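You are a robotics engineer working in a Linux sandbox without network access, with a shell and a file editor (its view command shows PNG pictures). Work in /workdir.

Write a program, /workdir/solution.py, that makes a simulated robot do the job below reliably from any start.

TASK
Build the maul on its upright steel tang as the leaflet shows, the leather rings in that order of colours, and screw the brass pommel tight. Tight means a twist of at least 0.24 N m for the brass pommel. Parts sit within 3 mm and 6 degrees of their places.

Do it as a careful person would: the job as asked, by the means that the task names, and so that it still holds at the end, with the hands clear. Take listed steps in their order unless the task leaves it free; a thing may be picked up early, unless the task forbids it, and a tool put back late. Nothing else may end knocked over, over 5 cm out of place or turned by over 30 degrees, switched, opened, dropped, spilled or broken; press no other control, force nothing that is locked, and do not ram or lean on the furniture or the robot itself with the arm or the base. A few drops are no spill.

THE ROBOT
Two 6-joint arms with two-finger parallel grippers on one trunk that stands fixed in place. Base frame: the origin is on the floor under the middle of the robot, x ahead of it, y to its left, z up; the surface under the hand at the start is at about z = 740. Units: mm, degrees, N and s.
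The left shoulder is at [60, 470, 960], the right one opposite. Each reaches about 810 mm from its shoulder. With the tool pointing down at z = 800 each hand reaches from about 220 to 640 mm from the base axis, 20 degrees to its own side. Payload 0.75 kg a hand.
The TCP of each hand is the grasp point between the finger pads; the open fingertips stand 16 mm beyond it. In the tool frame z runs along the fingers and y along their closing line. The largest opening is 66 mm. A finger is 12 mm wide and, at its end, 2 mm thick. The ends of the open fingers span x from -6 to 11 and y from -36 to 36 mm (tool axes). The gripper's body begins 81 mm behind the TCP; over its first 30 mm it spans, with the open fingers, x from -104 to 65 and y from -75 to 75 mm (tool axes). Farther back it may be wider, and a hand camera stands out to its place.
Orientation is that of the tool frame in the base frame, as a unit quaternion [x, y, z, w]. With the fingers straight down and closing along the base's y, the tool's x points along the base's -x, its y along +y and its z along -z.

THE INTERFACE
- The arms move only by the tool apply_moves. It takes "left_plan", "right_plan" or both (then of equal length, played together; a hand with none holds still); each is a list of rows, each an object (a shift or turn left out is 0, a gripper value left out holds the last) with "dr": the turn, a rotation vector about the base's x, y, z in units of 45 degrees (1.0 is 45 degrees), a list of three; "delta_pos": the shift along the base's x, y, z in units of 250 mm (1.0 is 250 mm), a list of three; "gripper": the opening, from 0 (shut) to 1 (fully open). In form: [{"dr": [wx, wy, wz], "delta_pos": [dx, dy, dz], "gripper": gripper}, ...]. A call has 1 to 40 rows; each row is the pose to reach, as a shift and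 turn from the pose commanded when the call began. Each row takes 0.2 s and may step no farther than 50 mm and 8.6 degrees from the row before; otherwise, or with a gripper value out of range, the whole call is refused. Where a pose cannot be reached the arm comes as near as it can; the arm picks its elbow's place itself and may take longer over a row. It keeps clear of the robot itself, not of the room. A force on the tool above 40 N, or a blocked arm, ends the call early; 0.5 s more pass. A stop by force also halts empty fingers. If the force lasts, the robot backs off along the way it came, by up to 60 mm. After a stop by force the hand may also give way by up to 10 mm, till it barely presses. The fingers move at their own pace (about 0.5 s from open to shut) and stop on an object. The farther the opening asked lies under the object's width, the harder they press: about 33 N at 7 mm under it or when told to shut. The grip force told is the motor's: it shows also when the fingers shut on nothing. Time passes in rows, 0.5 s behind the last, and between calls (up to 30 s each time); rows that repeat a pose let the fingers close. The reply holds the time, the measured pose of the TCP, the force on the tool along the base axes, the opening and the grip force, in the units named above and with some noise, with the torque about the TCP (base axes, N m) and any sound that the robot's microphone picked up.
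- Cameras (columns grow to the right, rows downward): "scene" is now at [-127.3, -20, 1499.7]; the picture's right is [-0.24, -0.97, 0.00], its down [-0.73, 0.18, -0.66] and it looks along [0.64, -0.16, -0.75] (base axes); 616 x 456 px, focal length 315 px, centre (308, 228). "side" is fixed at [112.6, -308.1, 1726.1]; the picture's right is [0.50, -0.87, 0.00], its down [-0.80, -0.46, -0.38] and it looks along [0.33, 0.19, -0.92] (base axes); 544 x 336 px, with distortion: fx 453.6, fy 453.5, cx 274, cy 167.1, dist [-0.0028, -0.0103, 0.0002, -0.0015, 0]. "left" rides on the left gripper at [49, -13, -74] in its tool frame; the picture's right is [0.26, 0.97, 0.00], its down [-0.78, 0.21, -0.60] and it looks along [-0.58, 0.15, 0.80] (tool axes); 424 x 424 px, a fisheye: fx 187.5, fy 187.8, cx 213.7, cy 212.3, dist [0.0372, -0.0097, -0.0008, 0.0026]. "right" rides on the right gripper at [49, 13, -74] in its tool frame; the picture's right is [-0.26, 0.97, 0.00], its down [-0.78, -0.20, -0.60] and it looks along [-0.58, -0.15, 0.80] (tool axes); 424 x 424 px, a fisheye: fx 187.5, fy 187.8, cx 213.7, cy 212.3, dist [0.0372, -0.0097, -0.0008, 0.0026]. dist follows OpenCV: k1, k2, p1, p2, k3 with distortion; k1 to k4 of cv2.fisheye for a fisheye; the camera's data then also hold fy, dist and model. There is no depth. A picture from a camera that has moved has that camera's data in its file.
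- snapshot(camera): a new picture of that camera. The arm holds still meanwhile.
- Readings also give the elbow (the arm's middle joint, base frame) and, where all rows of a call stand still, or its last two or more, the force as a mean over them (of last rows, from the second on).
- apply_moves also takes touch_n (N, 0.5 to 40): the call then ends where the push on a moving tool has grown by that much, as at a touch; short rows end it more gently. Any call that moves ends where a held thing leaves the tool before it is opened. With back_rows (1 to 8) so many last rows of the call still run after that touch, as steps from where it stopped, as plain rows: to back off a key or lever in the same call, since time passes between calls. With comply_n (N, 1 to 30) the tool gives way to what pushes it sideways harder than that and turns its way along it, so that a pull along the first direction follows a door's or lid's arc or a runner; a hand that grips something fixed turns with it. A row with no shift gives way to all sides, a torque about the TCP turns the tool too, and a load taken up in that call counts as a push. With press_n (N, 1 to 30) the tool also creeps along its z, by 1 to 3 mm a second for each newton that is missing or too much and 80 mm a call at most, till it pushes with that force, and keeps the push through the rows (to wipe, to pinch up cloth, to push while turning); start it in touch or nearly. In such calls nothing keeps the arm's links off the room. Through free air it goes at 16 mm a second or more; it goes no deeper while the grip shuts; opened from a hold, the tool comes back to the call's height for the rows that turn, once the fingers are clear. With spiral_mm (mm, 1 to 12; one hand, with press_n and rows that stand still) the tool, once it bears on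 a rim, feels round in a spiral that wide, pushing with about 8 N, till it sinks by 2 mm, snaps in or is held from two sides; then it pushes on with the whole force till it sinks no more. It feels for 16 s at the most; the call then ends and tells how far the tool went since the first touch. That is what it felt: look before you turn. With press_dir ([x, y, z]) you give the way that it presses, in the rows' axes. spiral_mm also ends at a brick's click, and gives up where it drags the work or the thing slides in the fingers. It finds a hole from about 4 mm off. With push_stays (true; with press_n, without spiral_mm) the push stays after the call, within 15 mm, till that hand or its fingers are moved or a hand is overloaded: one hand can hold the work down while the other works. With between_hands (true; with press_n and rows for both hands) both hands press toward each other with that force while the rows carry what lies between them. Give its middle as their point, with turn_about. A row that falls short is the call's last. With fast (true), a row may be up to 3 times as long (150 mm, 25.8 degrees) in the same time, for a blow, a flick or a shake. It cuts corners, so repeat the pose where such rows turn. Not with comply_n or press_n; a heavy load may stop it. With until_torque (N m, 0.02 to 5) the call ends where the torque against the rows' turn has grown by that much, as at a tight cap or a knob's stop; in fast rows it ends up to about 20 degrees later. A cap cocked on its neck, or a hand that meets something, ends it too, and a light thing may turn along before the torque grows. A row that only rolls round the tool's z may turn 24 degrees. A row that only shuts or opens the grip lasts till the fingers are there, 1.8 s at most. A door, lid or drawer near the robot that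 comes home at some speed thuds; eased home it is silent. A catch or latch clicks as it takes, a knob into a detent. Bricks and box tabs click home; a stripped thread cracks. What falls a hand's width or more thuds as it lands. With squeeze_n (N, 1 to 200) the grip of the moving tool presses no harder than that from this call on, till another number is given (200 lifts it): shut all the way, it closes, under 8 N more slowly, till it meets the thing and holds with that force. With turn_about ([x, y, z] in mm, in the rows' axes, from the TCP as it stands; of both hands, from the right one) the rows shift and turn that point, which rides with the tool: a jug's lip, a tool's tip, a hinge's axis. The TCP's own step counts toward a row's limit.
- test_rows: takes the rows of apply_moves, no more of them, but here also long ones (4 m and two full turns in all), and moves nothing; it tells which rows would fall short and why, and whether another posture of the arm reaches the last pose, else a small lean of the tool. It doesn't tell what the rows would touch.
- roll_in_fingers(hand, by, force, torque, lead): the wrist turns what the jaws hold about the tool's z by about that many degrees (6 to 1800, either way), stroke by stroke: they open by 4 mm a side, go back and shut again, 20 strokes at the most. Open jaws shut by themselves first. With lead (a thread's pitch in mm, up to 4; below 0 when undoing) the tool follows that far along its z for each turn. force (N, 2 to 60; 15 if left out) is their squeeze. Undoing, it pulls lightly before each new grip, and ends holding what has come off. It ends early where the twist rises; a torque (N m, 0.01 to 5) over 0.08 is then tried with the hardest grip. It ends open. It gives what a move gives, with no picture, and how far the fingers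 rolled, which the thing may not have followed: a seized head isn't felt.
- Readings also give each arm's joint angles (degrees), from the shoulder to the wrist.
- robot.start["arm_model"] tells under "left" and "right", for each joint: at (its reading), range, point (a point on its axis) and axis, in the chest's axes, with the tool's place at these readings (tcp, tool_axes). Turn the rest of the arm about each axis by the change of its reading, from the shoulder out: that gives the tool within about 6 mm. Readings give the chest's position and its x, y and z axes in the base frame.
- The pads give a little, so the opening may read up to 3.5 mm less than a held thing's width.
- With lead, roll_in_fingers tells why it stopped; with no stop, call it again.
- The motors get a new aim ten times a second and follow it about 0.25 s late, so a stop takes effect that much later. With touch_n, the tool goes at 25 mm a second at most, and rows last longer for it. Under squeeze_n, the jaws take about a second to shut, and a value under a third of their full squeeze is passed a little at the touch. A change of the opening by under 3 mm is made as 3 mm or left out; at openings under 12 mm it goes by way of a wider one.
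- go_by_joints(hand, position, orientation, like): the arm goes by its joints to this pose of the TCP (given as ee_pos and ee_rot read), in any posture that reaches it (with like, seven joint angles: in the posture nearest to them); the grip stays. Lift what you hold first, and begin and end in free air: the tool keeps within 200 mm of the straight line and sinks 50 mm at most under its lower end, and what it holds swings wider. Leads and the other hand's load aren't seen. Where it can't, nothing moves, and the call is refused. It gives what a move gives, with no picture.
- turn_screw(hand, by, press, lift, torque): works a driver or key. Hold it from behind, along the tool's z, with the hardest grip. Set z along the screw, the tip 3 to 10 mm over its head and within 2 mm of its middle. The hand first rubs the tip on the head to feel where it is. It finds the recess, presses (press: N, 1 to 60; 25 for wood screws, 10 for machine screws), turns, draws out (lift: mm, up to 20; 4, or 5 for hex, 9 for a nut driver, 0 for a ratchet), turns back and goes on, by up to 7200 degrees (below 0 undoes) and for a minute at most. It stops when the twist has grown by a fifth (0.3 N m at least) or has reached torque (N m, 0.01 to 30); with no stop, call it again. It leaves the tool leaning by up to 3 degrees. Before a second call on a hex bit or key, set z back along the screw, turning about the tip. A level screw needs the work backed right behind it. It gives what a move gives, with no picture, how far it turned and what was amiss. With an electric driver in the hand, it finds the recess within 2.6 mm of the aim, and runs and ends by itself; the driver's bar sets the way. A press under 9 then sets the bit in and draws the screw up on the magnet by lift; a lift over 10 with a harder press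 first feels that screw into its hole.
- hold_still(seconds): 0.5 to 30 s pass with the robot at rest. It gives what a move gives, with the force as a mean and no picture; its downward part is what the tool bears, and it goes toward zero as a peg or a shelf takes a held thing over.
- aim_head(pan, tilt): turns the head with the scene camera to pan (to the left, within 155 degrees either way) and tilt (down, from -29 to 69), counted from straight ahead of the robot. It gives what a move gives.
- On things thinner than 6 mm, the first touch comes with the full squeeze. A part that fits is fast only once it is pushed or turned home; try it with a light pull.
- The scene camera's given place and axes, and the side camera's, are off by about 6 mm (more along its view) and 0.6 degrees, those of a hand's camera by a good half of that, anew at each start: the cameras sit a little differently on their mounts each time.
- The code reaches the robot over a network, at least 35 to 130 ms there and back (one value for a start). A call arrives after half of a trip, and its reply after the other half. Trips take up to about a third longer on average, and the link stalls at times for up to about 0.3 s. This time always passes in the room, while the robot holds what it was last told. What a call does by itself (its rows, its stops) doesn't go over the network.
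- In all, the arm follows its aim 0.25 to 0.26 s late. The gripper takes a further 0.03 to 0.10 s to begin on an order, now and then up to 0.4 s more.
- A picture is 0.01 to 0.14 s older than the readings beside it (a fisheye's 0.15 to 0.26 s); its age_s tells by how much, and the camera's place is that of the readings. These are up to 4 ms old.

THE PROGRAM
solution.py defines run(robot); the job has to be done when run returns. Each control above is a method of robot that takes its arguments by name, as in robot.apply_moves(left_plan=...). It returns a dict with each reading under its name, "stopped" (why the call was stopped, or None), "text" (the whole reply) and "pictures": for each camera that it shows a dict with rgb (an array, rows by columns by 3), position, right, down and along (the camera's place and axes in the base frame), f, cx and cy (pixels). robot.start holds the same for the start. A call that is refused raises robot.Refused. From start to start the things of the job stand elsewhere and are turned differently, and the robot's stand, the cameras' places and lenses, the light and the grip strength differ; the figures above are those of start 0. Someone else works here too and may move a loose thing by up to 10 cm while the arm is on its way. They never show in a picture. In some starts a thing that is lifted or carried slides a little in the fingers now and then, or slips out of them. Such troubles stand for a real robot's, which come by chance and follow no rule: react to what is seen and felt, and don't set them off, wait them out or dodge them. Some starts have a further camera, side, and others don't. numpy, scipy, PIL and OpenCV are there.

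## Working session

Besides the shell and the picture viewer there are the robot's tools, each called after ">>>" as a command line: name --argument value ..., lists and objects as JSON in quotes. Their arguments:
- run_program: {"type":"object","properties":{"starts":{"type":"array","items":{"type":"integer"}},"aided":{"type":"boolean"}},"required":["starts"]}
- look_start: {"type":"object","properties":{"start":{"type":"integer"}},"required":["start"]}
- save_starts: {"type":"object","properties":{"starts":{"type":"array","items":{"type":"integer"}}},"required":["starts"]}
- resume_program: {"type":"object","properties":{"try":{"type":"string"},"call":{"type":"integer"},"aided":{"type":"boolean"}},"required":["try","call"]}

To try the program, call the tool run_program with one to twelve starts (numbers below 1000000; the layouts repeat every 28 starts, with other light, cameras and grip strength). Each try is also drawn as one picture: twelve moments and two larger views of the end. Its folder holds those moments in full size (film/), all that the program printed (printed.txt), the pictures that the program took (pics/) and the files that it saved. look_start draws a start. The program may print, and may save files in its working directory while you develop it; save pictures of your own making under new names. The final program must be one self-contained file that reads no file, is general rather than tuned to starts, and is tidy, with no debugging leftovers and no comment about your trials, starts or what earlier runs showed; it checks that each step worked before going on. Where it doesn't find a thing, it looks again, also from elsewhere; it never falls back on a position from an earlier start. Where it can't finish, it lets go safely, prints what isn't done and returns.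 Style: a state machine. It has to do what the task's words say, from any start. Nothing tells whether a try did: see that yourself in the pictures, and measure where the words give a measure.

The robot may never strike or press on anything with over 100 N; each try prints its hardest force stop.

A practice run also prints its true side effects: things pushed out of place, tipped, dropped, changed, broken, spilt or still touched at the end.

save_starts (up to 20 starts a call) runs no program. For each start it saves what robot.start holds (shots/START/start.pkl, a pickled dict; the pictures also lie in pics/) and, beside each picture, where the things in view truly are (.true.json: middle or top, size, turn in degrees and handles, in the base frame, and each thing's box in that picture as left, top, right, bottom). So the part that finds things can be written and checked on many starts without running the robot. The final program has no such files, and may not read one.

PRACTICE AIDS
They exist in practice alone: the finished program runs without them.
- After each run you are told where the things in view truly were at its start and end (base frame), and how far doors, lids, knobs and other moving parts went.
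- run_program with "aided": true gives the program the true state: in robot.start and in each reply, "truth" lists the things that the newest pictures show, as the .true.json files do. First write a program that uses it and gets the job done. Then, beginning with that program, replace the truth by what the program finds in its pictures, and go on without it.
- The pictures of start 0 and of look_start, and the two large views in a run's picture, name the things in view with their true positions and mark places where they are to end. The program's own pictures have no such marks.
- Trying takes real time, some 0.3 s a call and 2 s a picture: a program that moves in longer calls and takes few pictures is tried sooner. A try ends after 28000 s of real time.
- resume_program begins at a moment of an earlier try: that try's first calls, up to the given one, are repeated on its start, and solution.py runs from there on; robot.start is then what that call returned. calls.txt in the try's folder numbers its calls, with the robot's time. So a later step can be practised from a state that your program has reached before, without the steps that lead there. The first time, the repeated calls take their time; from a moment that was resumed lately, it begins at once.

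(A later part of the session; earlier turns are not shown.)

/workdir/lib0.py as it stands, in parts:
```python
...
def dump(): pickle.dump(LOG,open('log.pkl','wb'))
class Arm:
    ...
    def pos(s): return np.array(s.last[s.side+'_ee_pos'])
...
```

>>> run_program --starts '[9,23,25]' --aided true

```text
start 9: the program ran to its end; ended at 132 s after 106 calls; force stops 0; side effects: none; picture: runs/006_start9/film.png
truly, at the start (base frame, mm): maul head middle [648.0, -121.0, 787.0], turned -131.0 degrees; brass collar middle [650.0, 38.0, 757.0], turned 1.0 degrees; leather grip ring middle [541.0, 242.0, 758.0], turned -90.0 degrees; leather grip ring middle [431.0, -1.0, 758.0], turned -90.0 degrees; leather grip ring middle [423.0, -145.0, 758.0], turned 87.0 degrees; leather grip ring middle [496.0, -378.0, 758.0], turned 103.0 degrees; leather grip ring middle [401.0, 155.0, 758.0], turned 129.0 degrees; leather grip ring middle [588.0, 159.0, 758.0], turned 97.0 degrees; leather grip ring middle [422.0, -66.0, 758.0], turned -39.0 degrees; leather grip ring middle [491.0, -138.0, 758.0], turned 110.0 degrees; brass pommel middle [624.0, -341.0, 763.0], turned -7.0 degrees; spare grip ring middle [541.0, -158.0, 758.0], turned -90.0 degrees; maul tang middle [566.0, -28.0, 853.0], turned -90.0 degrees; spare grip ring middle [541.0, 102.0, 758.0], turned -90.0 degrees; maul board middle [531.0, -28.0, 750.0], turned -90.0 degrees
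truly, at the end (base frame, mm): maul head middle [648.0, -121.0, 787.0], turned -131.0 degrees; brass collar middle [650.0, 38.0, 757.0], turned 1.0 degrees; leather grip ring middle [541.0, 242.0, 758.0], turned -90.0 degrees; leather grip ring middle [431.0, -1.0, 758.0], turned -90.0 degrees; leather grip ring middle [423.0, -145.0, 758.0], turned 87.0 degrees; leather grip ring middle [496.0, -378.0, 758.0], turned 103.0 degrees; leather grip ring middle [401.0, 155.0, 758.0], turned 129.0 degrees; leather grip ring middle [588.0, 159.0, 758.0], turned 97.0 degrees; leather grip ring middle [422.0, -66.0, 758.0], turned -39.0 degrees; leather grip ring middle [491.0, -138.0, 758.0], turned 110.0 degrees; brass pommel middle [624.0, -341.0, 763.0], turned -7.0 degrees
 46.2  29.7 -13.3] rot [  1.4  11.3 -17.1] F [-9.7, 7.0, -3.5] T [-0.06, -0.03, -0.06] w 65.9 0.0 stop None t 109.2 [33.7, 38.5, 0.0, 44.0, -173.6, -104.0, 149.8]
left cmd [424.6 140.7 857.5] err [47.7 29.6 -8.6] rot [  1.4  10.9 -16.2] F [1.3, -0.9, 2.1] T [0.06, 0.1, 0.04] w 65.9 0.1 stop None t 111.0 [33.7, 42.3, 0.0, 66.3, -173.9, -77.6, 147.7]
left cmd [ 424.6  140.7 1013. ] err [ 46.8  30.3 -23. ] rot [  2.1  12.3 -17. ] F [-3.4, 2.6, -3.0] T [-0.03, -0.1, -0.07] w 65.9 0.0 stop None t 112.8 [33.7, 39.5, 0.0, 44.1, -173.9, -104.1, 149.8]
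left cmd [ 338.5  248.2 1013. ] err [ 47.1  26.2 -13.7] rot [  9.5  -0.  -17.8] F [4.7, -1.5, 0.1] T [0.06, 0.08, 0.0] w 65.9 0.0 stop None t 115.2 [14.9, -5.3, 0.0, 115.4, -141.9, -58.6, 94.4]
left cmd [338.5 248.2 878.6] err [45.1 27.6 -5.8] rot [  9.3  -1.2 -17.6] F [1.2, -0.3, 3.0] T [-0.03, 0.08, -0.04] w 65.9 0.1 stop None t 117.0 [14.7, 7.7, 0.0, 128.4, -124.1, -39.7, 68.0]
left cmd [ 338.5  248.2 1013. ] err [ 44.   28.4 -18.3] rot [  9.7   0.4 -17.9] F [0.1, 0.2, -3.7] T [-0.05, -0.1, -0.01] w 65.9 0.1 stop None t 118.6 [14.8, -5.5, 0.0, 116.4, -141.9, -58.2, 94.0]
left cmd [ 379.   168.3 1013. ] err [ 44.1  30.7 -13.6] rot [  6.9   5.7 -18.5] F [-5.4, 3.2, -1.9] T [-0.09, -0.04, -0.06] w 65.9 0.1 stop None t 120.0 [30.3, 13.0, 0.0, 86.3, -164.7, -72.8, 127.0]
left cmd [379.  168.3 844.1] err [47.4 29.5 -6.2] rot [  6.7   5.  -17.9] F [0.7, 0.0, 1.8] T [0.08, 0.1, 0.02] w 65.9 0.1 stop None t 121.8 [30.3, 25.0, 0.0, 101.4, -159.6, -46.0, 117.7]
left cmd [ 379.   168.3 1013. ] err [ 45.7  29.6 -23.5] rot [  7.3   6.9 -18.4] F [0.2, -0.3, -4.0] T [-0.06, -0.08, -0.03] w 65.9 0.1 stop None t 123.7 [30.4, 14.5, 0.0, 86.0, -164.7, -72.8, 127.0]
left cmd [ 444.4  235.7 1013. ] err [ 46.7  26.2 -18.5] rot [  9.7   4.1 -17.5] F [5.9, -2.3, 0.1] T [0.05, 0.08, 0.02] w 65.9 0.0 stop None t 125.4 [17.4, 7.3, 0.0, 100.7, -151.5, -46.6, 122.2]
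left cmd [444.4 235.7 856.7] err [45.1 26.6 -6.8] rot [  9.2   2.7 -17.6] F [1.4, -1.4, 2.4] T [-0.02, 0.08, -0.03] w 65.9 0.3 stop None t 127.2 [17.3, 20.6, 0.0, 113.5, -125.1, -25.6, 90.6]
left cmd [ 444.4  235.7 1013. ] err [ 42.9  27.1 -24.1] rot [  9.8   4.6 -18.1] F [0.4, -0.2, -3.3] T [-0.03, -0.11, -0.02] w 65.9 0.1 stop None t 129.0 [17.3, 7.2, 0.0, 101.7, -150.9, -46.6, 121.1]
left cmd [ 300.  520. 1080.] err [ 46.   25.2 -14.9] rot [ -0.8   9.7 -17.9] F [0.5, -1.1, -3.7] T [-0.01, -0.09, 0.08] w 65.9 0.2 stop None t 131.8 [-23.4, -13.4, 0.0, 104.5, -167.1, -87.7, 119.2]

start 23: the program ran to its end; ended at 133 s after 106 calls; force stops 0; side effects: none; picture: runs/006_start23/film.png
truly, at the start (base frame, mm): maul head middle [563.0, -84.0, 787.0], turned 86.0 degrees; brass collar middle [570.0, -330.0, 757.0], turned -3.0 degrees; leather grip ring middle [491.0, 42.0, 758.0], turned -90.0 degrees; leather grip ring middle [516.0, -557.0, 758.0], turned 151.0 degrees; leather grip ring middle [407.0, 100.0, 758.0], turned -3.0 degrees; leather grip ring middle [387.0, -468.0, 758.0], turned 85.0 degrees; leather grip ring middle [327.0, 10.0, 758.0], turned 167.0 degrees; leather grip ring middle [328.0, -344.0, 758.0], turned -43.0 degrees; leather grip ring middle [386.0, -180.0, 758.0], turned -13.0 degrees; leather grip ring middle [425.0, -347.0, 758.0], turned -159.0 degrees; brass pommel middle [631.0, -342.0, 763.0], turned 8.0 degrees; maul tang middle [516.0, -228.0, 853.0], turned -90.0 degrees; spare grip ring middle [491.0, -98.0, 758.0], turned -90.0 degrees; maul board middle [481.0, -228.0, 750.0], turned -90.0 degrees; spare grip ring middle [491.0, -358.0, 758.0], turned -90.0 degrees
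truly, at the end (base frame, mm): maul head middle [563.0, -84.0, 787.0], turned 86.0 degrees; brass collar middle [570.0, -330.0, 757.0], turned -3.0 degrees; leather grip ring middle [491.0, 42.0, 758.0], turned -90.0 degrees; leather grip ring middle [516.0, -557.0, 758.0], turned 151.0 degrees; leather grip ring middle [407.0, 100.0, 758.0], turned -3.0 degrees; leather grip ring middle [387.0, -468.0, 758.0], turned 85.0 degrees; leather grip ring middle [327.0, 10.0, 758.0], turned 167.0 degrees; leather grip ring middle [328.0, -344.0, 758.0], turned -43.0 degrees; leather grip ring middle [386.0, -180.0, 758.0], turned -13.0 degrees; leather grip ring middle [425.0, -347.0, 758.0], turned -159.0 degrees; brass pommel middle [631.0, -342.0, 763.0], turned 8.0 degrees; spare grip ring middle [491.0, -358.0, 758.0], turned -90.0 degrees
0 0.0 stop None t 107.8 [66.5, 25.5, 0.0, 64.8, -1.9, 86.5, 29.7]
left cmd [ 294.     8.5 1013. ] err [-2.  -2.5 -6.9] rot [ 0.6  1.5 -0.3] F [3.5, -8.1, 1.5] T [0.06, 0.08, 0.1] w 66.0 0.1 stop None t 109.4 [65.2, 16.7, 0.0, 81.2, -5.3, 59.1, 15.0]
left cmd [294.    8.5 887.7] err [-2.8  0.   6.4] rot [-0.8  0.6 -1. ] F [1.0, -1.1, 2.1] T [0.11, 0.01, -0.05] w 66.0 0.1 stop None t 110.9 [65.1, 22.0, 0.0, 96.1, -7.2, 37.2, 17.2]
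left cmd [ 294.     8.5 1013. ] err [ -1.4   2.2 -12.9] rot [ 1.   1.5 -0.1] F [-0.5, 0.3, -3.8] T [-0.08, -0.04, 0.07] w 66.0 0.0 stop None t 112.5 [64.9, 16.2, 0.0, 83.0, -5.2, 58.1, 14.9]
left cmd [ 360.4  -59.  1013. ] err [-1.2  0.9 -3.5] rot [ 0.5  1.7 -1. ] F [-6.1, 5.9, -0.3] T [-0.05, -0.01, 0.07] w 66.0 0.1 stop None t 114.7 [51.9, 28.6, 0.0, 69.7, 35.6, 50.6, -53.0]
left cmd [360.4 -59.  842.4] err [-3.   0.2  3.5] rot [-0.2  1.3 -1.1] F [-0.2, 0.8, 2.3] T [0.02, 0.01, -0.08] w 66.0 0.1 stop None t 116.4 [52.1, 40.3, 0.0, 82.7, 56.8, 32.7, -80.7]
left cmd [ 360.4  -59.  1013. ] err [ -0.5   0.5 -19.7] rot [ 1.7  2.5 -1.1] F [-0.2, 0.3, -3.2] T [-0.04, -0.04, 0.01] w 66.0 0.0 stop None t 118.2 [51.9, 30.1, 0.0, 69.6, 35.7, 50.8, -53.2]
left cmd [ 343.8  -48.5 1013. ] err [  2.2  -1.3 -10.5] rot [ 0.8  1.5 -1.2] F [5.1, -5.9, 0.2] T [0.09, 0.08, -0.09] w 66.0 0.1 stop None t 119.8 [58.6, 21.6, 0.0, 81.9, 13.9, 34.3, -18.2]
left cmd [343.8 -48.5 863.5] err [-1.7  0.3  5.5] rot [-0.6  1.  -1.3] F [0.3, -0.3, 2.0] T [0.05, 0.08, -0.05] w 66.0 0.0 stop None t 121.5 [58.8, 31.4, 0.0, 94.4, 39.9, 12.4, -45.6]
left cmd [ 343.8  -48.5 1013. ] err [  0.4   1.6 -17.1] rot [ 1.5  1.8 -1.3] F [0.1, -0.1, -3.1] T [-0.03, -0.07, -0.03] w 66.0 0.1 stop None t 123.3 [58.6, 21.5, 0.0, 83.0, 14.0, 34.0, -18.5]
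left cmd [ 369.8   60.6 1013. ] err [-3.4  1.2  1.5] rot [-0.4  1.1 -0.7] F [-4.3, 7.4, -2.7] T [-0.05, 0.02, -0.06] w 66.0 0.2 stop None t 125.5 [52.9, 28.5, 0.0, 58.1, 0.5, 89.0, 6.6]
left cmd [369.8  60.6 860.8] err [-3.6 -1.   6.5] rot [-1.   0.6 -0.6] F [0.4, -0.9, 1.8] T [0.07, 0.05, -0.03] w 66.0 0.1 stop None t 127.3 [53.1, 33.4, 0.0, 78.4, 0.5, 62.8, 6.6]
left cmd [ 369.8   60.6 1013. ] err [ -2.3  -0.3 -12.2] rot [ 0.7  2.  -0.5] F [0.4, 0.6, -2.8] T [-0.02, -0.06, -0.02] w 66.0 0.1 stop None t 129.1 [52.9, 29.9, 0.0, 58.1, 0.5, 88.8, 6.8]
left cmd [ 300.  520. 1080.] err [-3.6 -0.7  1.9] rot [-2.   1.  -0.5] F [0.6, -0.3, -2.3] T [0.04, -0.02, 0.06] w 66.0 0.1 stop None t 132.7 [-24.4, -31.5, 0.0, 117.1, 15.4, 81.9, -45.1]

start 25: the program ran to its end; ended at 134 s after 106 calls; force stops 0; side effects: none; picture: runs/006_start25/film.png
truly, at the start (base frame, mm): maul head middle [609.0, 112.0, 787.0], turned 83.0 degrees; brass collar middle [639.0, -357.0, 756.0], turned -88.0 degrees; leather grip ring middle [491.0, 242.0, 758.0], turned -90.0 degrees; leather grip ring middle [333.0, -238.0, 758.0], turned -157.0 degrees; leather grip ring middle [354.0, -168.0, 758.0], turned 31.0 degrees; leather grip ring middle [452.0, -317.0, 758.0], turned 119.0 degrees; leather grip ring middle [402.0, 132.0, 758.0], turned 74.0 degrees; leather grip ring middle [343.0, -26.0, 758.0], turned 119.0 degrees; leather grip ring middle [437.0, -378.0, 758.0], turned 162.0 degrees; leather grip ring middle [528.0, -207.0, 758.0], turned -112.0 degrees; brass pommel middle [604.0, -133.0, 763.0], turned -164.0 degrees; spare grip ring middle [491.0, 102.0, 758.0], turned -90.0 degrees; maul tang middle [516.0, -28.0, 853.0], turned -90.0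 degrees; spare grip ring middle [491.0, -158.0, 758.0], turned -90.0 degrees; maul board middle [481.0, -28.0, 750.0], turned -90.0 degrees
truly, at the end (base frame, mm): maul head middle [609.0, 112.0, 787.0], turned 83.0 degrees; brass collar middle [639.0, -357.0, 756.0], turned -88.0 degrees; leather grip ring middle [491.0, 242.0, 758.0], turned -90.0 degrees; leather grip ring middle [333.0, -238.0, 758.0], turned -157.0 degrees; leather grip ring middle [354.0, -168.0, 758.0], turned 31.0 degrees; leather grip ring middle [452.0, -317.0, 758.0], turned 119.0 degrees; leather grip ring middle [402.0, 132.0, 758.0], turned 74.0 degrees; leather grip ring middle [343.0, -26.0, 758.0], turned 119.0 degrees; leather grip ring middle [437.0, -378.0, 758.0], turned 162.0 degrees; leather grip ring middle [528.0, -207.0, 758.0], turned -112.0 degrees; brass pommel middle [604.0, -133.0, 763.0], turned -164.0 degrees
 12.6]
left cmd [ 329.   168.3 1013. ] err [-17.   40.7  -2.1] rot [ 9.8 -9.9 17. ] F [4.4, -3.7, 1.4] T [0.05, 0.0, 0.07] w 66.1 0.0 stop None t 111.6 [53.8, -11.7, 0.0, 116.1, -17.5, 55.3, 9.5]
left cmd [329.  168.3 844.1] err [-18.5  41.4   4.8] rot [  9.  -10.5  16.5] F [0.4, -1.3, 2.7] T [0.07, -0.01, 0.01] w 66.1 0.1 stop None t 113.4 [53.9, 5.1, 0.0, 133.8, -38.8, 23.2, 35.2]
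left cmd [ 329.   168.3 1013. ] err [-20.9  42.5  -6.9] rot [10.6 -9.5 16.7] F [-0.8, -0.1, -3.9] T [-0.05, -0.03, 0.06] w 66.1 0.1 stop None t 115.2 [54.2, -11.7, 0.0, 117.0, -17.7, 55.4, 9.9]
left cmd [ 394.4  235.7 1013. ] err [-20.7  36.7  -3.4] rot [ 8.2 -1.4 19.4] F [3.5, -3.8, 1.0] T [0.05, 0.07, -0.01] w 66.1 0.0 stop None t 117.0 [40.4, -18.1, 0.0, 128.7, -28.9, 33.3, 31.4]
left cmd [394.4 235.7 856.7] err [-19.2  36.5   2.5] rot [ 7.6 -2.1 19.3] F [0.8, -0.6, 1.9] T [0.01, 0.06, -0.05] w 66.1 0.0 stop None t 118.8 [40.1, 3.4, 0.0, 143.1, -114.3, 16.6, 121.3]
left cmd [ 394.4  235.7 1013. ] err [-20.8  41.1 -10.9] rot [ 8.9 -0.9 19.9] F [0.7, -0.3, -4.4] T [-0.09, -0.04, -0.01] w 66.1 0.0 stop None t 120.7 [39.9, -17.7, 0.0, 129.5, -29.3, 33.0, 31.6]
left cmd [ 326.5  124.5 1013. ] err [-19.6  43.9  -4.4] rot [  8.1 -11.   16.6] F [-3.1, 3.6, -2.1] T [-0.01, 0.0, 0.01] w 66.1 0.1 stop None t 122.5 [57.0, -7.1, 0.0, 111.9, -15.5, 53.5, 4.2]
left cmd [326.5 124.5 850. ] err [-17.4  39.3   3.9] rot [  7.5 -11.6  16.4] F [1.6, -0.2, 2.6] T [0.07, 0.05, 0.02] w 66.1 0.0 stop None t 124.3 [57.1, 8.8, 0.0, 127.0, -32.2, 23.9, 24.5]
left cmd [ 326.5  124.5 1013. ] err [-20.3  43.1  -7.9] rot [  9.1 -10.6  15.9] F [-1.0, 0.4, -3.8] T [-0.04, -0.04, 0.01] w 66.1 0.1 stop None t 126.2 [57.1, -6.4, 0.0, 111.6, -15.1, 54.1, 3.3]
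left cmd [ 360.8  188.4 1013. ] err [-18.9  37.1  -2.4] rot [ 8.3 -2.3 19.2] F [2.6, -4.7, 0.4] T [0.09, 0.07, 0.03] w 66.1 0.1 stop None t 128.0 [51.1, -16.9, 0.0, 127.4, -33.9, 36.3, 39.4]
left cmd [360.8 188.4 851.2] err [-18.2  38.5   3.4] rot [ 7.3 -2.7 19.4] F [0.9, 0.2, 2.6] T [0.02, 0.11, -0.11] w 66.1 0.0 stop None t 129.8 [50.7, 5.1, 0.0, 142.3, -108.4, 20.0, 120.4]
left cmd [ 360.8  188.4 1013. ] err [-19.5  43.5  -9.3] rot [ 8.8 -1.8 20.1] F [-0.5, -0.3, -4.9] T [-0.05, -0.04, -0.01] w 66.1 0.0 stop None t 131.7 [50.6, -16.9, 0.0, 128.6, -34.3, 36.1, 40.3]
left cmd [ 300.  520. 1080.] err [-19.3  36.2  -3.8] rot [14.8 -0.7 14.8] F [-2.6, -1.6, -4.6] T [0.03, -0.06, 0.04] w 66.1 0.2 stop None t 134.5 [-15.8, -37.6, 0.0, 122.5, -6.8, 73.7, -23.0]
```

```bash
cd /workdir; ls runs
```

```text
003_start4
004_start0
005_start2
006_start23
006_start25
006_start9
```

```bash
cd /workdir; cat > vis0.py <<'E'
import numpy as np, cv2
from scipy.spatial.transform import Rotation as Rot
from scipy.ndimage import map_coordinates
np.set_printoptions(precision=2,suppress=True,linewidth=200)
Z=np.array([0,0,1.])
def rv(w): return cv2.Rodrigues(np.radians(np.asarray(w,float)))[0]
def logr(R): return np.degrees(cv2.Rodrigues(np.ascontiguousarray(R))[0].ravel())
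def unit(v): v=np.asarray(v,float); return v/np.linalg.norm(v,axis=-1,keepdims=True)
class View:
    def __init__(s,p):
        s.p=p; s.rgb=p['rgb'].astype(np.float32); s.pos=np.array(p['position'],float)
        A=np.array([p['right'],p['down'],p['along']]).T; u,_,vt=np.linalg.svd(A); s.R=u@vt
        s.fish=p.get('model')=='fisheye'; s.f=np.array([p['f'],p.get('fy',p['f'])]); s.c=np.array([p['cx'],p['cy']]); s.k=p.get('dist')
        s.h,s.w=s.rgb.shape[:2]
    def pix(s,P):
        if s.fish:
            r=np.hypot(P[...,0],P[...,1]); th=np.arctan2(r,P[...,2]); k=s.k; t2=th*th
            d=th*(1+t2*(k[0]+t2*(k[1]+t2*(k[2]+t2*k[3]))))/np.maximum(r,1e-9)
            return s.c+s.f*P[...,:2]*d[...,None]
        return s.c+s.f*P[...,:2]/np.maximum(P[...,2:],1e-3)
    def project(s,X): return s.pix((np.asarray(X,float)-s.pos)@s.R)
    def dirs(s,uv):
        m=(np.asarray(uv,float)-s.c)/s.f
        if not s.fish: return unit(np.concatenate([m,np.ones_like(m[...,:1])],-1))
        d=np.maximum(np.linalg.norm(m,axis=-1),1e-9); th=d.copy(); k=s.k
        for _ in range(6):
            t2=th*th; th=d/(1+t2*(k[0]+t2*(k[1]+t2*(k[2]+t2*k[3]))))
        return np.concatenate([m*(np.sin(th)/d)[...,None],np.cos(th)[...,None]],-1)
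    def sample(s,uv,img=None):
        uv=np.asarray(uv,np.float32); sh=uv.shape[:-1]; m=uv.reshape(-1,2); n=len(m); pad=(-n)%512
        m=np.concatenate([m,np.zeros((pad,2),np.float32)]).reshape(-1,512,2)
        img=s.rgb if img is None else img
        o=cv2.remap(img,m,None,cv2.INTER_LINEAR,borderMode=cv2.BORDER_CONSTANT)
        return o.reshape((-1,)+img.shape[2:])[:n].reshape(sh+img.shape[2:])
def green(c): return (c[...,1]-c[...,0])/(c[...,1]+c[...,0]+20)
def isgreen(c): return (green(c)>0.09)&(c[...,1]>c[...,2]*0.95)
def seg(a,b,step):
    a=np.array(a,float); b=np.array(b,float); n=max(2,int(np.linalg.norm(b-a)/step)); t=(np.arange(n)+.5)/n
    return a+np.outer(t,b-a), np.tile(unit(b-a),(n,1))
def cyl_sil(C,c,ax,r,h,n=24):
    e1=unit(np.cross(ax,[0.3,0.9,0.1])); e2=np.cross(ax,e1); ph=np.arange(n)*2*np.pi/n
    rad=np.outer(np.cos(ph),e1)+np.outer(np.sin(ph),e2); tan=np.cross(ax,rad)
    side=(C-c)@rad.T>r; P=[];T=[]
    for sg in (1,-1):
        cap=sg*(C-c)@ax>h/2; m=side!=cap
        P.append(c+sg*h/2*ax+r*rad[m]); T.append(tan[m])
    return np.concatenate(P),np.concatenate(T)
def board_edges(C,tang,things,blk):
    x,y=tang[0]-35,tang[1]; P=[];T=[];O=[];G=[]
    cs=[[x-155,y-370,752],[x+155,y-370,752],[x+155,y+370,752],[x-155,y+370,752]]
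    for i in range(4):
        p,t=seg(cs[i],cs[(i+1)%4],8); P.append(p);T.append(t);O.append(p+5*np.cross(t,Z)); G.append(np.full(len(p),i))
    bx,by,bz=blk; x=tang[0]
    cs=np.array([[x-bx,y-by,bz],[x+bx,y-by,bz],[x+bx,y+by,bz],[x-bx,y+by,bz]])
    for i in range(4):
        p,t=seg(cs[i],cs[(i+1)%4],6); n=np.cross(t[0],Z)
        if (C-p[0])@n>0: continue
        P.append(p);T.append(t);O.append(p-5*n); G.append(np.full(len(p),4+i))
    for k,(c,r,h) in enumerate(things):
        p,t=cyl_sil(C,np.array(c),Z,r,h,16); P.append(p);T.append(t);O.append(np.tile(c,(len(p),1))); G.append(np.full(len(p),8+k))
    return map(np.concatenate,(P,T,O,G))
def find_green(v,P,T,O,rng):
    u=v.project(P); t=unit(v.project(P+0.5*T)-u); n=np.stack([t[:,1],-t[:,0]],1)
    n*=np.sign(np.sum((v.project(O)-u)*n,1))[:,None]
    ks=np.arange(-rng-3,rng+3.01,0.5)
    prof=sum(v.sample(u[:,None]+ks[None,:,None]*n[:,None]+o*t[:,None]) for o in (-1,0,1))/3
    g=green(prof); d=(g[:,:-12]-g[:,12:])*isgreen(prof[:,:-12])*(prof[:,12:].max(-1)>40)*~isgreen(prof[:,12:])
    d=np.where(d>0,g[:,4:-8]-g[:,8:-4],0)
    j=d.argmax(1); i=np.arange(len(u)); ok=(d[i,j]>0.06)&(np.linalg.norm(u-v.c,axis=1)<(203 if v.fish else 1e9))
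    w=prof[i[:,None],j[:,None]+np.arange(13)]
    a=w[:,:2].mean(1); b=w[:,-2:].mean(1); ax=b-a; ax=ax-ax.mean(1,keepdims=True)*0.8
    f=np.clip(np.sum((w-a[:,None])*ax[:,None],-1)/np.maximum(np.sum((b-a)*ax,-1),1e-6)[:,None],0,1)
    off=ks[j]+0.5*((1-f).sum(1)-0.5)
    return u+off[:,None]*n,n,ok
def coarse(v,piv,tang):
    uv=np.stack(np.meshgrid(np.arange(4,v.w,7),np.arange(4,v.h,7)),-1).reshape(-1,2)
    c=v.rgb[uv[:,1],uv[:,0]]; m=(c.max(1)>45)&(np.linalg.norm(uv-v.c,axis=1)<205); uv=uv[m]; g=isgreen(c[m]); d=v.dirs(uv)@v.R.T
    best=np.zeros(3)
    for step,k in ((3,3),(1,2)):
        cand=best+step*np.stack(np.meshgrid(*[np.arange(-k,k+1)]*3),-1).reshape(-1,3); sc=[]
        for w in cand:
            R=rv(w); C=piv+R@(v.pos-piv); e=d@R.T; X=C[:2]+e[:,:2]*((752-C[2])/np.minimum(e[:,2],-1e-3))[:,None]-tang[:2]
            inm=(abs(X[:,0]+35)<155)&(abs(X[:,1])<370)&(abs(X).max(1)>46)
            sc.append(np.sum(inm==g)-0.05*w@w)
        best=cand[np.argmax(sc)]
    R=rv(best); v.pos=piv+R@(v.pos-piv); v.R=R@v.R
def fit(v,piv,tang,things,blk=(45,45,761)):
    for rng in (8,6,4,3,2,2):
        P,T,O,G=board_edges(v.pos,tang,things,blk)
        e,n,ok=find_green(v,P,T,O,rng); P,e,n,G=P[ok],e[ok],n[ok],G[ok]
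        for it in range(3):
            def res(x):
                R=rv(x[:3]); return np.sum((v.pix((P-(piv+x[3:]+R@(v.pos-piv)))@(R@v.R))-e)*n,1)
            r=res(np.zeros(6)); J=np.stack([(res(d*0.01)-r)/0.01 for d in np.eye(6)],1)
            w=1/(1+(r/(rng/5))**2); H=J.T@(J*w[:,None])/0.25+np.diag([1/9]*3+[1/100]*3)
            x=-np.linalg.solve(H,J.T@(w*r)/0.25); R=rv(x[:3]); v.pos=piv+x[3:]+R@(v.pos-piv); v.R=R@v.R
    return P,e,n,G,r,H
def draw(v,P,e,s=2):
    im=cv2.resize(v.rgb.astype(np.uint8),None,fx=s,fy=s,interpolation=cv2.INTER_CUBIC)
    for q in e: cv2.circle(im,tuple(((q+.5)*s).astype(int)),1,(255,255,0),-1)
    for q in v.project(P): cv2.circle(im,tuple(((q+.5)*s).astype(int)),1,(255,0,255),-1)
    return im[::-1,::-1] if v.fish else im
E
cat > /tmp/c.py <<'E'
import sys,pickle,json,glob; sys.path.insert(0,'/workdir')
from vis0 import *
from PIL import Image
out={}
for s in (9,23,25):
    LOG=pickle.load(open(f'runs/006_start{s}/log.pkl','rb'))
    th={(t['name'],tuple(t['centre'])):t for f in glob.glob(f'shots/{s}/pics/*.true.json') for t in json.load(open(f))['things']}
    tang=np.array([c for (n,c) in th if n=='maul tang'][0])
    things=[(c,t['size'][0]/2,t['size'][2]) for (n,c),t in th.items() if ('ring' in n or 'collar' in n or 'head' in n) and t['tilt']==0]
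    ims=[]
    for tag,cam,r in LOG:
        if cam=='scene': continue
        v=View(r['pictures'][cam]); piv=np.array(r[cam+'_ee_pos']); p0,R0=v.pos.copy(),v.R.copy()
        coarse(v,piv,tang); P,e,n,G,res,H=fit(v,piv,tang,things)
        dR=v.R@R0.T; sh=v.pos-piv-dR@(p0-piv); Rt=Rot.from_quat(r[cam+'_ee_rot']).as_matrix()
        print(s,cam,len(P),'rms %.2f'%np.median(abs(res)),'rot',logr(dR),'tool',Rt.T@logr(dR),'sh',sh,'sd',np.sqrt(np.diag(np.linalg.inv(H)))[[0,1,3,5]],np.round(r[cam+'_joint angles']).astype(int))
        out.setdefault((s,cam),[]).append(dict(q=r[cam+'_joint angles'],p=piv,Rt=Rt,p0=p0,R0=R0,pos=v.pos,R=v.R,H=H,res=res,G=G,P=P,e=e,n=n,pic={k:x for k,x in v.p.items()},tang=tang))
        ims.append(draw(v,P,e,1))
    Image.fromarray(np.vstack([np.hstack(ims[i:i+8:2]) for i in range(0,32,8)])).save(f'v/c{s}.png')
pickle.dump(out,open('/tmp/cal.pkl','wb'))
E
python3 /tmp/c.py
```

```text
Traceback (most recent call last):
  File "/tmp/c.py", line 13, in <module>
    v=View(r['pictures'][cam]); piv=np.array(r[cam+'_ee_pos']); p0,R0=v.pos.copy(),v.R.copy()
                                             ~^^^^^^^^^^^^^^^
KeyError: 'right_ee_pos'
```

```bash
cd /workdir; python3 -c "
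import pickle
L=pickle.load(open('runs/006_start9/log.pkl','rb'))
r=L[1][2]
print(r.keys()); print(r['text']); print({k:v for k,v in r['pictures']['right'].items() if k!='rgb'}); print(r.get('truth'))
"; grep -n ">>" runs/006_start*/printed.txt | cut -c1-400 | head
```

```text
dict_keys(['stopped', 'text', 'taken', 'truth', 'pictures'])
taken
{'position': array([ 379. , -242.4, 1009.1]), 'right': array([-0.2002,  0.9571,  0.2096]), 'down': array([ 0.044 , -0.205 ,  0.9778]), 'along': array([ 0.9788,  0.205 , -0.0011]), 'f': 187.5, 'cx': 213.7, 'cy': 212.3, 'fy': 187.8, 'dist': array([ 0.0372, -0.0097, -0.0008,  0.0026]), 'model': 'fisheye', 'age_s': 0.204}
[{'name': 'maul head', 'centre': [648.0, -121.0, 787.0], 'size': [54.0, 54.0, 70.0], 'yaw': -131.0, 'tilt': 0, 'foot_top_z': [752.0, 822.0]}, {'name': 'brass collar', 'centre': [650.0, 38.0, 757.0], 'size': [44.0, 44.0, 10.0], 'yaw': 1.0, 'tilt': 0, 'foot_top_z': [752.0, 762.0]}, {'name': 'leather grip ring', 'centre': [541.0, 242.0, 758.0], 'size': [32.0, 32.0, 12.0], 'yaw': -90.0, 'tilt': 0, 'foot_top_z': [752.0, 764.0]}, {'name': 'leather grip ring', 'centre': [431.0, -1.0, 758.0], 'size': [32.0, 32.0, 12.0], 'yaw': -90.0, 'tilt': 0, 'foot_top_z': [752.0, 764.0]}, {'name': 'leather grip ring', 'centre': [423.0, -145.0, 758.0], 'size': [32.0, 32.0, 12.0], 'yaw': 87.0, 'tilt': 0, 'foot_top_z': [752.0, 764.0]}, {'name': 'leather grip ring', 'centre': [496.0, -378.0, 758.0], 'size': [32.0, 32.0, 12.0], 'yaw': 103.0, 'tilt': 0, 'foot_top_z': [752.0, 764.0]}, {'name': 'leather grip ring', 'centre': [401.0, 155.0, 758.0], 'size': [32.0, 32.0, 12.0], 'yaw': 129.0, 'tilt': 0, 'foot_top_z': [752.0, 764.0]}, {'name': 'leather grip ring', 'centre': [588.0, 159.0, 758.0], 'size': [32.0, 32.0, 12.0], 'yaw': 97.0, 'tilt': 0, 'foot_top_z':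 [752.0, 764.0]}, {'name': 'leather grip ring', 'centre': [422.0, -66.0, 758.0], 'size': [32.0, 32.0, 12.0], 'yaw': -39.0, 'tilt': 0, 'foot_top_z': [752.0, 764.0]}, {'name': 'leather grip ring', 'centre': [491.0, -138.0, 758.0], 'size': [32.0, 32.0, 12.0], 'yaw': 110.0, 'tilt': 0, 'foot_top_z': [752.0, 764.0]}, {'name': 'brass pommel', 'centre': [624.0, -341.0, 763.0], 'size': [35.0, 35.0, 22.0], 'yaw': -7.0, 'tilt': 0, 'foot_top_z': [752.0, 774.0]}, {'name': 'spare grip ring', 'centre': [541.0, -158.0, 758.0], 'size': [32.0, 32.0, 12.0], 'yaw': -90.0, 'tilt': 0, 'foot_top_z': [752.0, 764.0]}, {'name': 'maul tang', 'centre': [566.0, -28.0, 853.0], 'size': [42.0, 48.0, 201.0], 'yaw': -90.0, 'tilt': 0, 'foot_top_z': [752.0, 953.0]}, {'name': 'maul board', 'centre': [531.0, -28.0, 750.0], 'size': [740.0, 310.0, 21.0], 'yaw': -90.0, 'tilt': 0, 'foot_top_z': [740.0, 761.0]}, {'name': 'spare grip ring', 'centre': [541.0, 102.0, 758.0], 'size': [32.0, 32.0, 12.0], 'yaw': -90.0, 'tilt': 0, 'foot_top_z': [752.0, 764.0]}]
```

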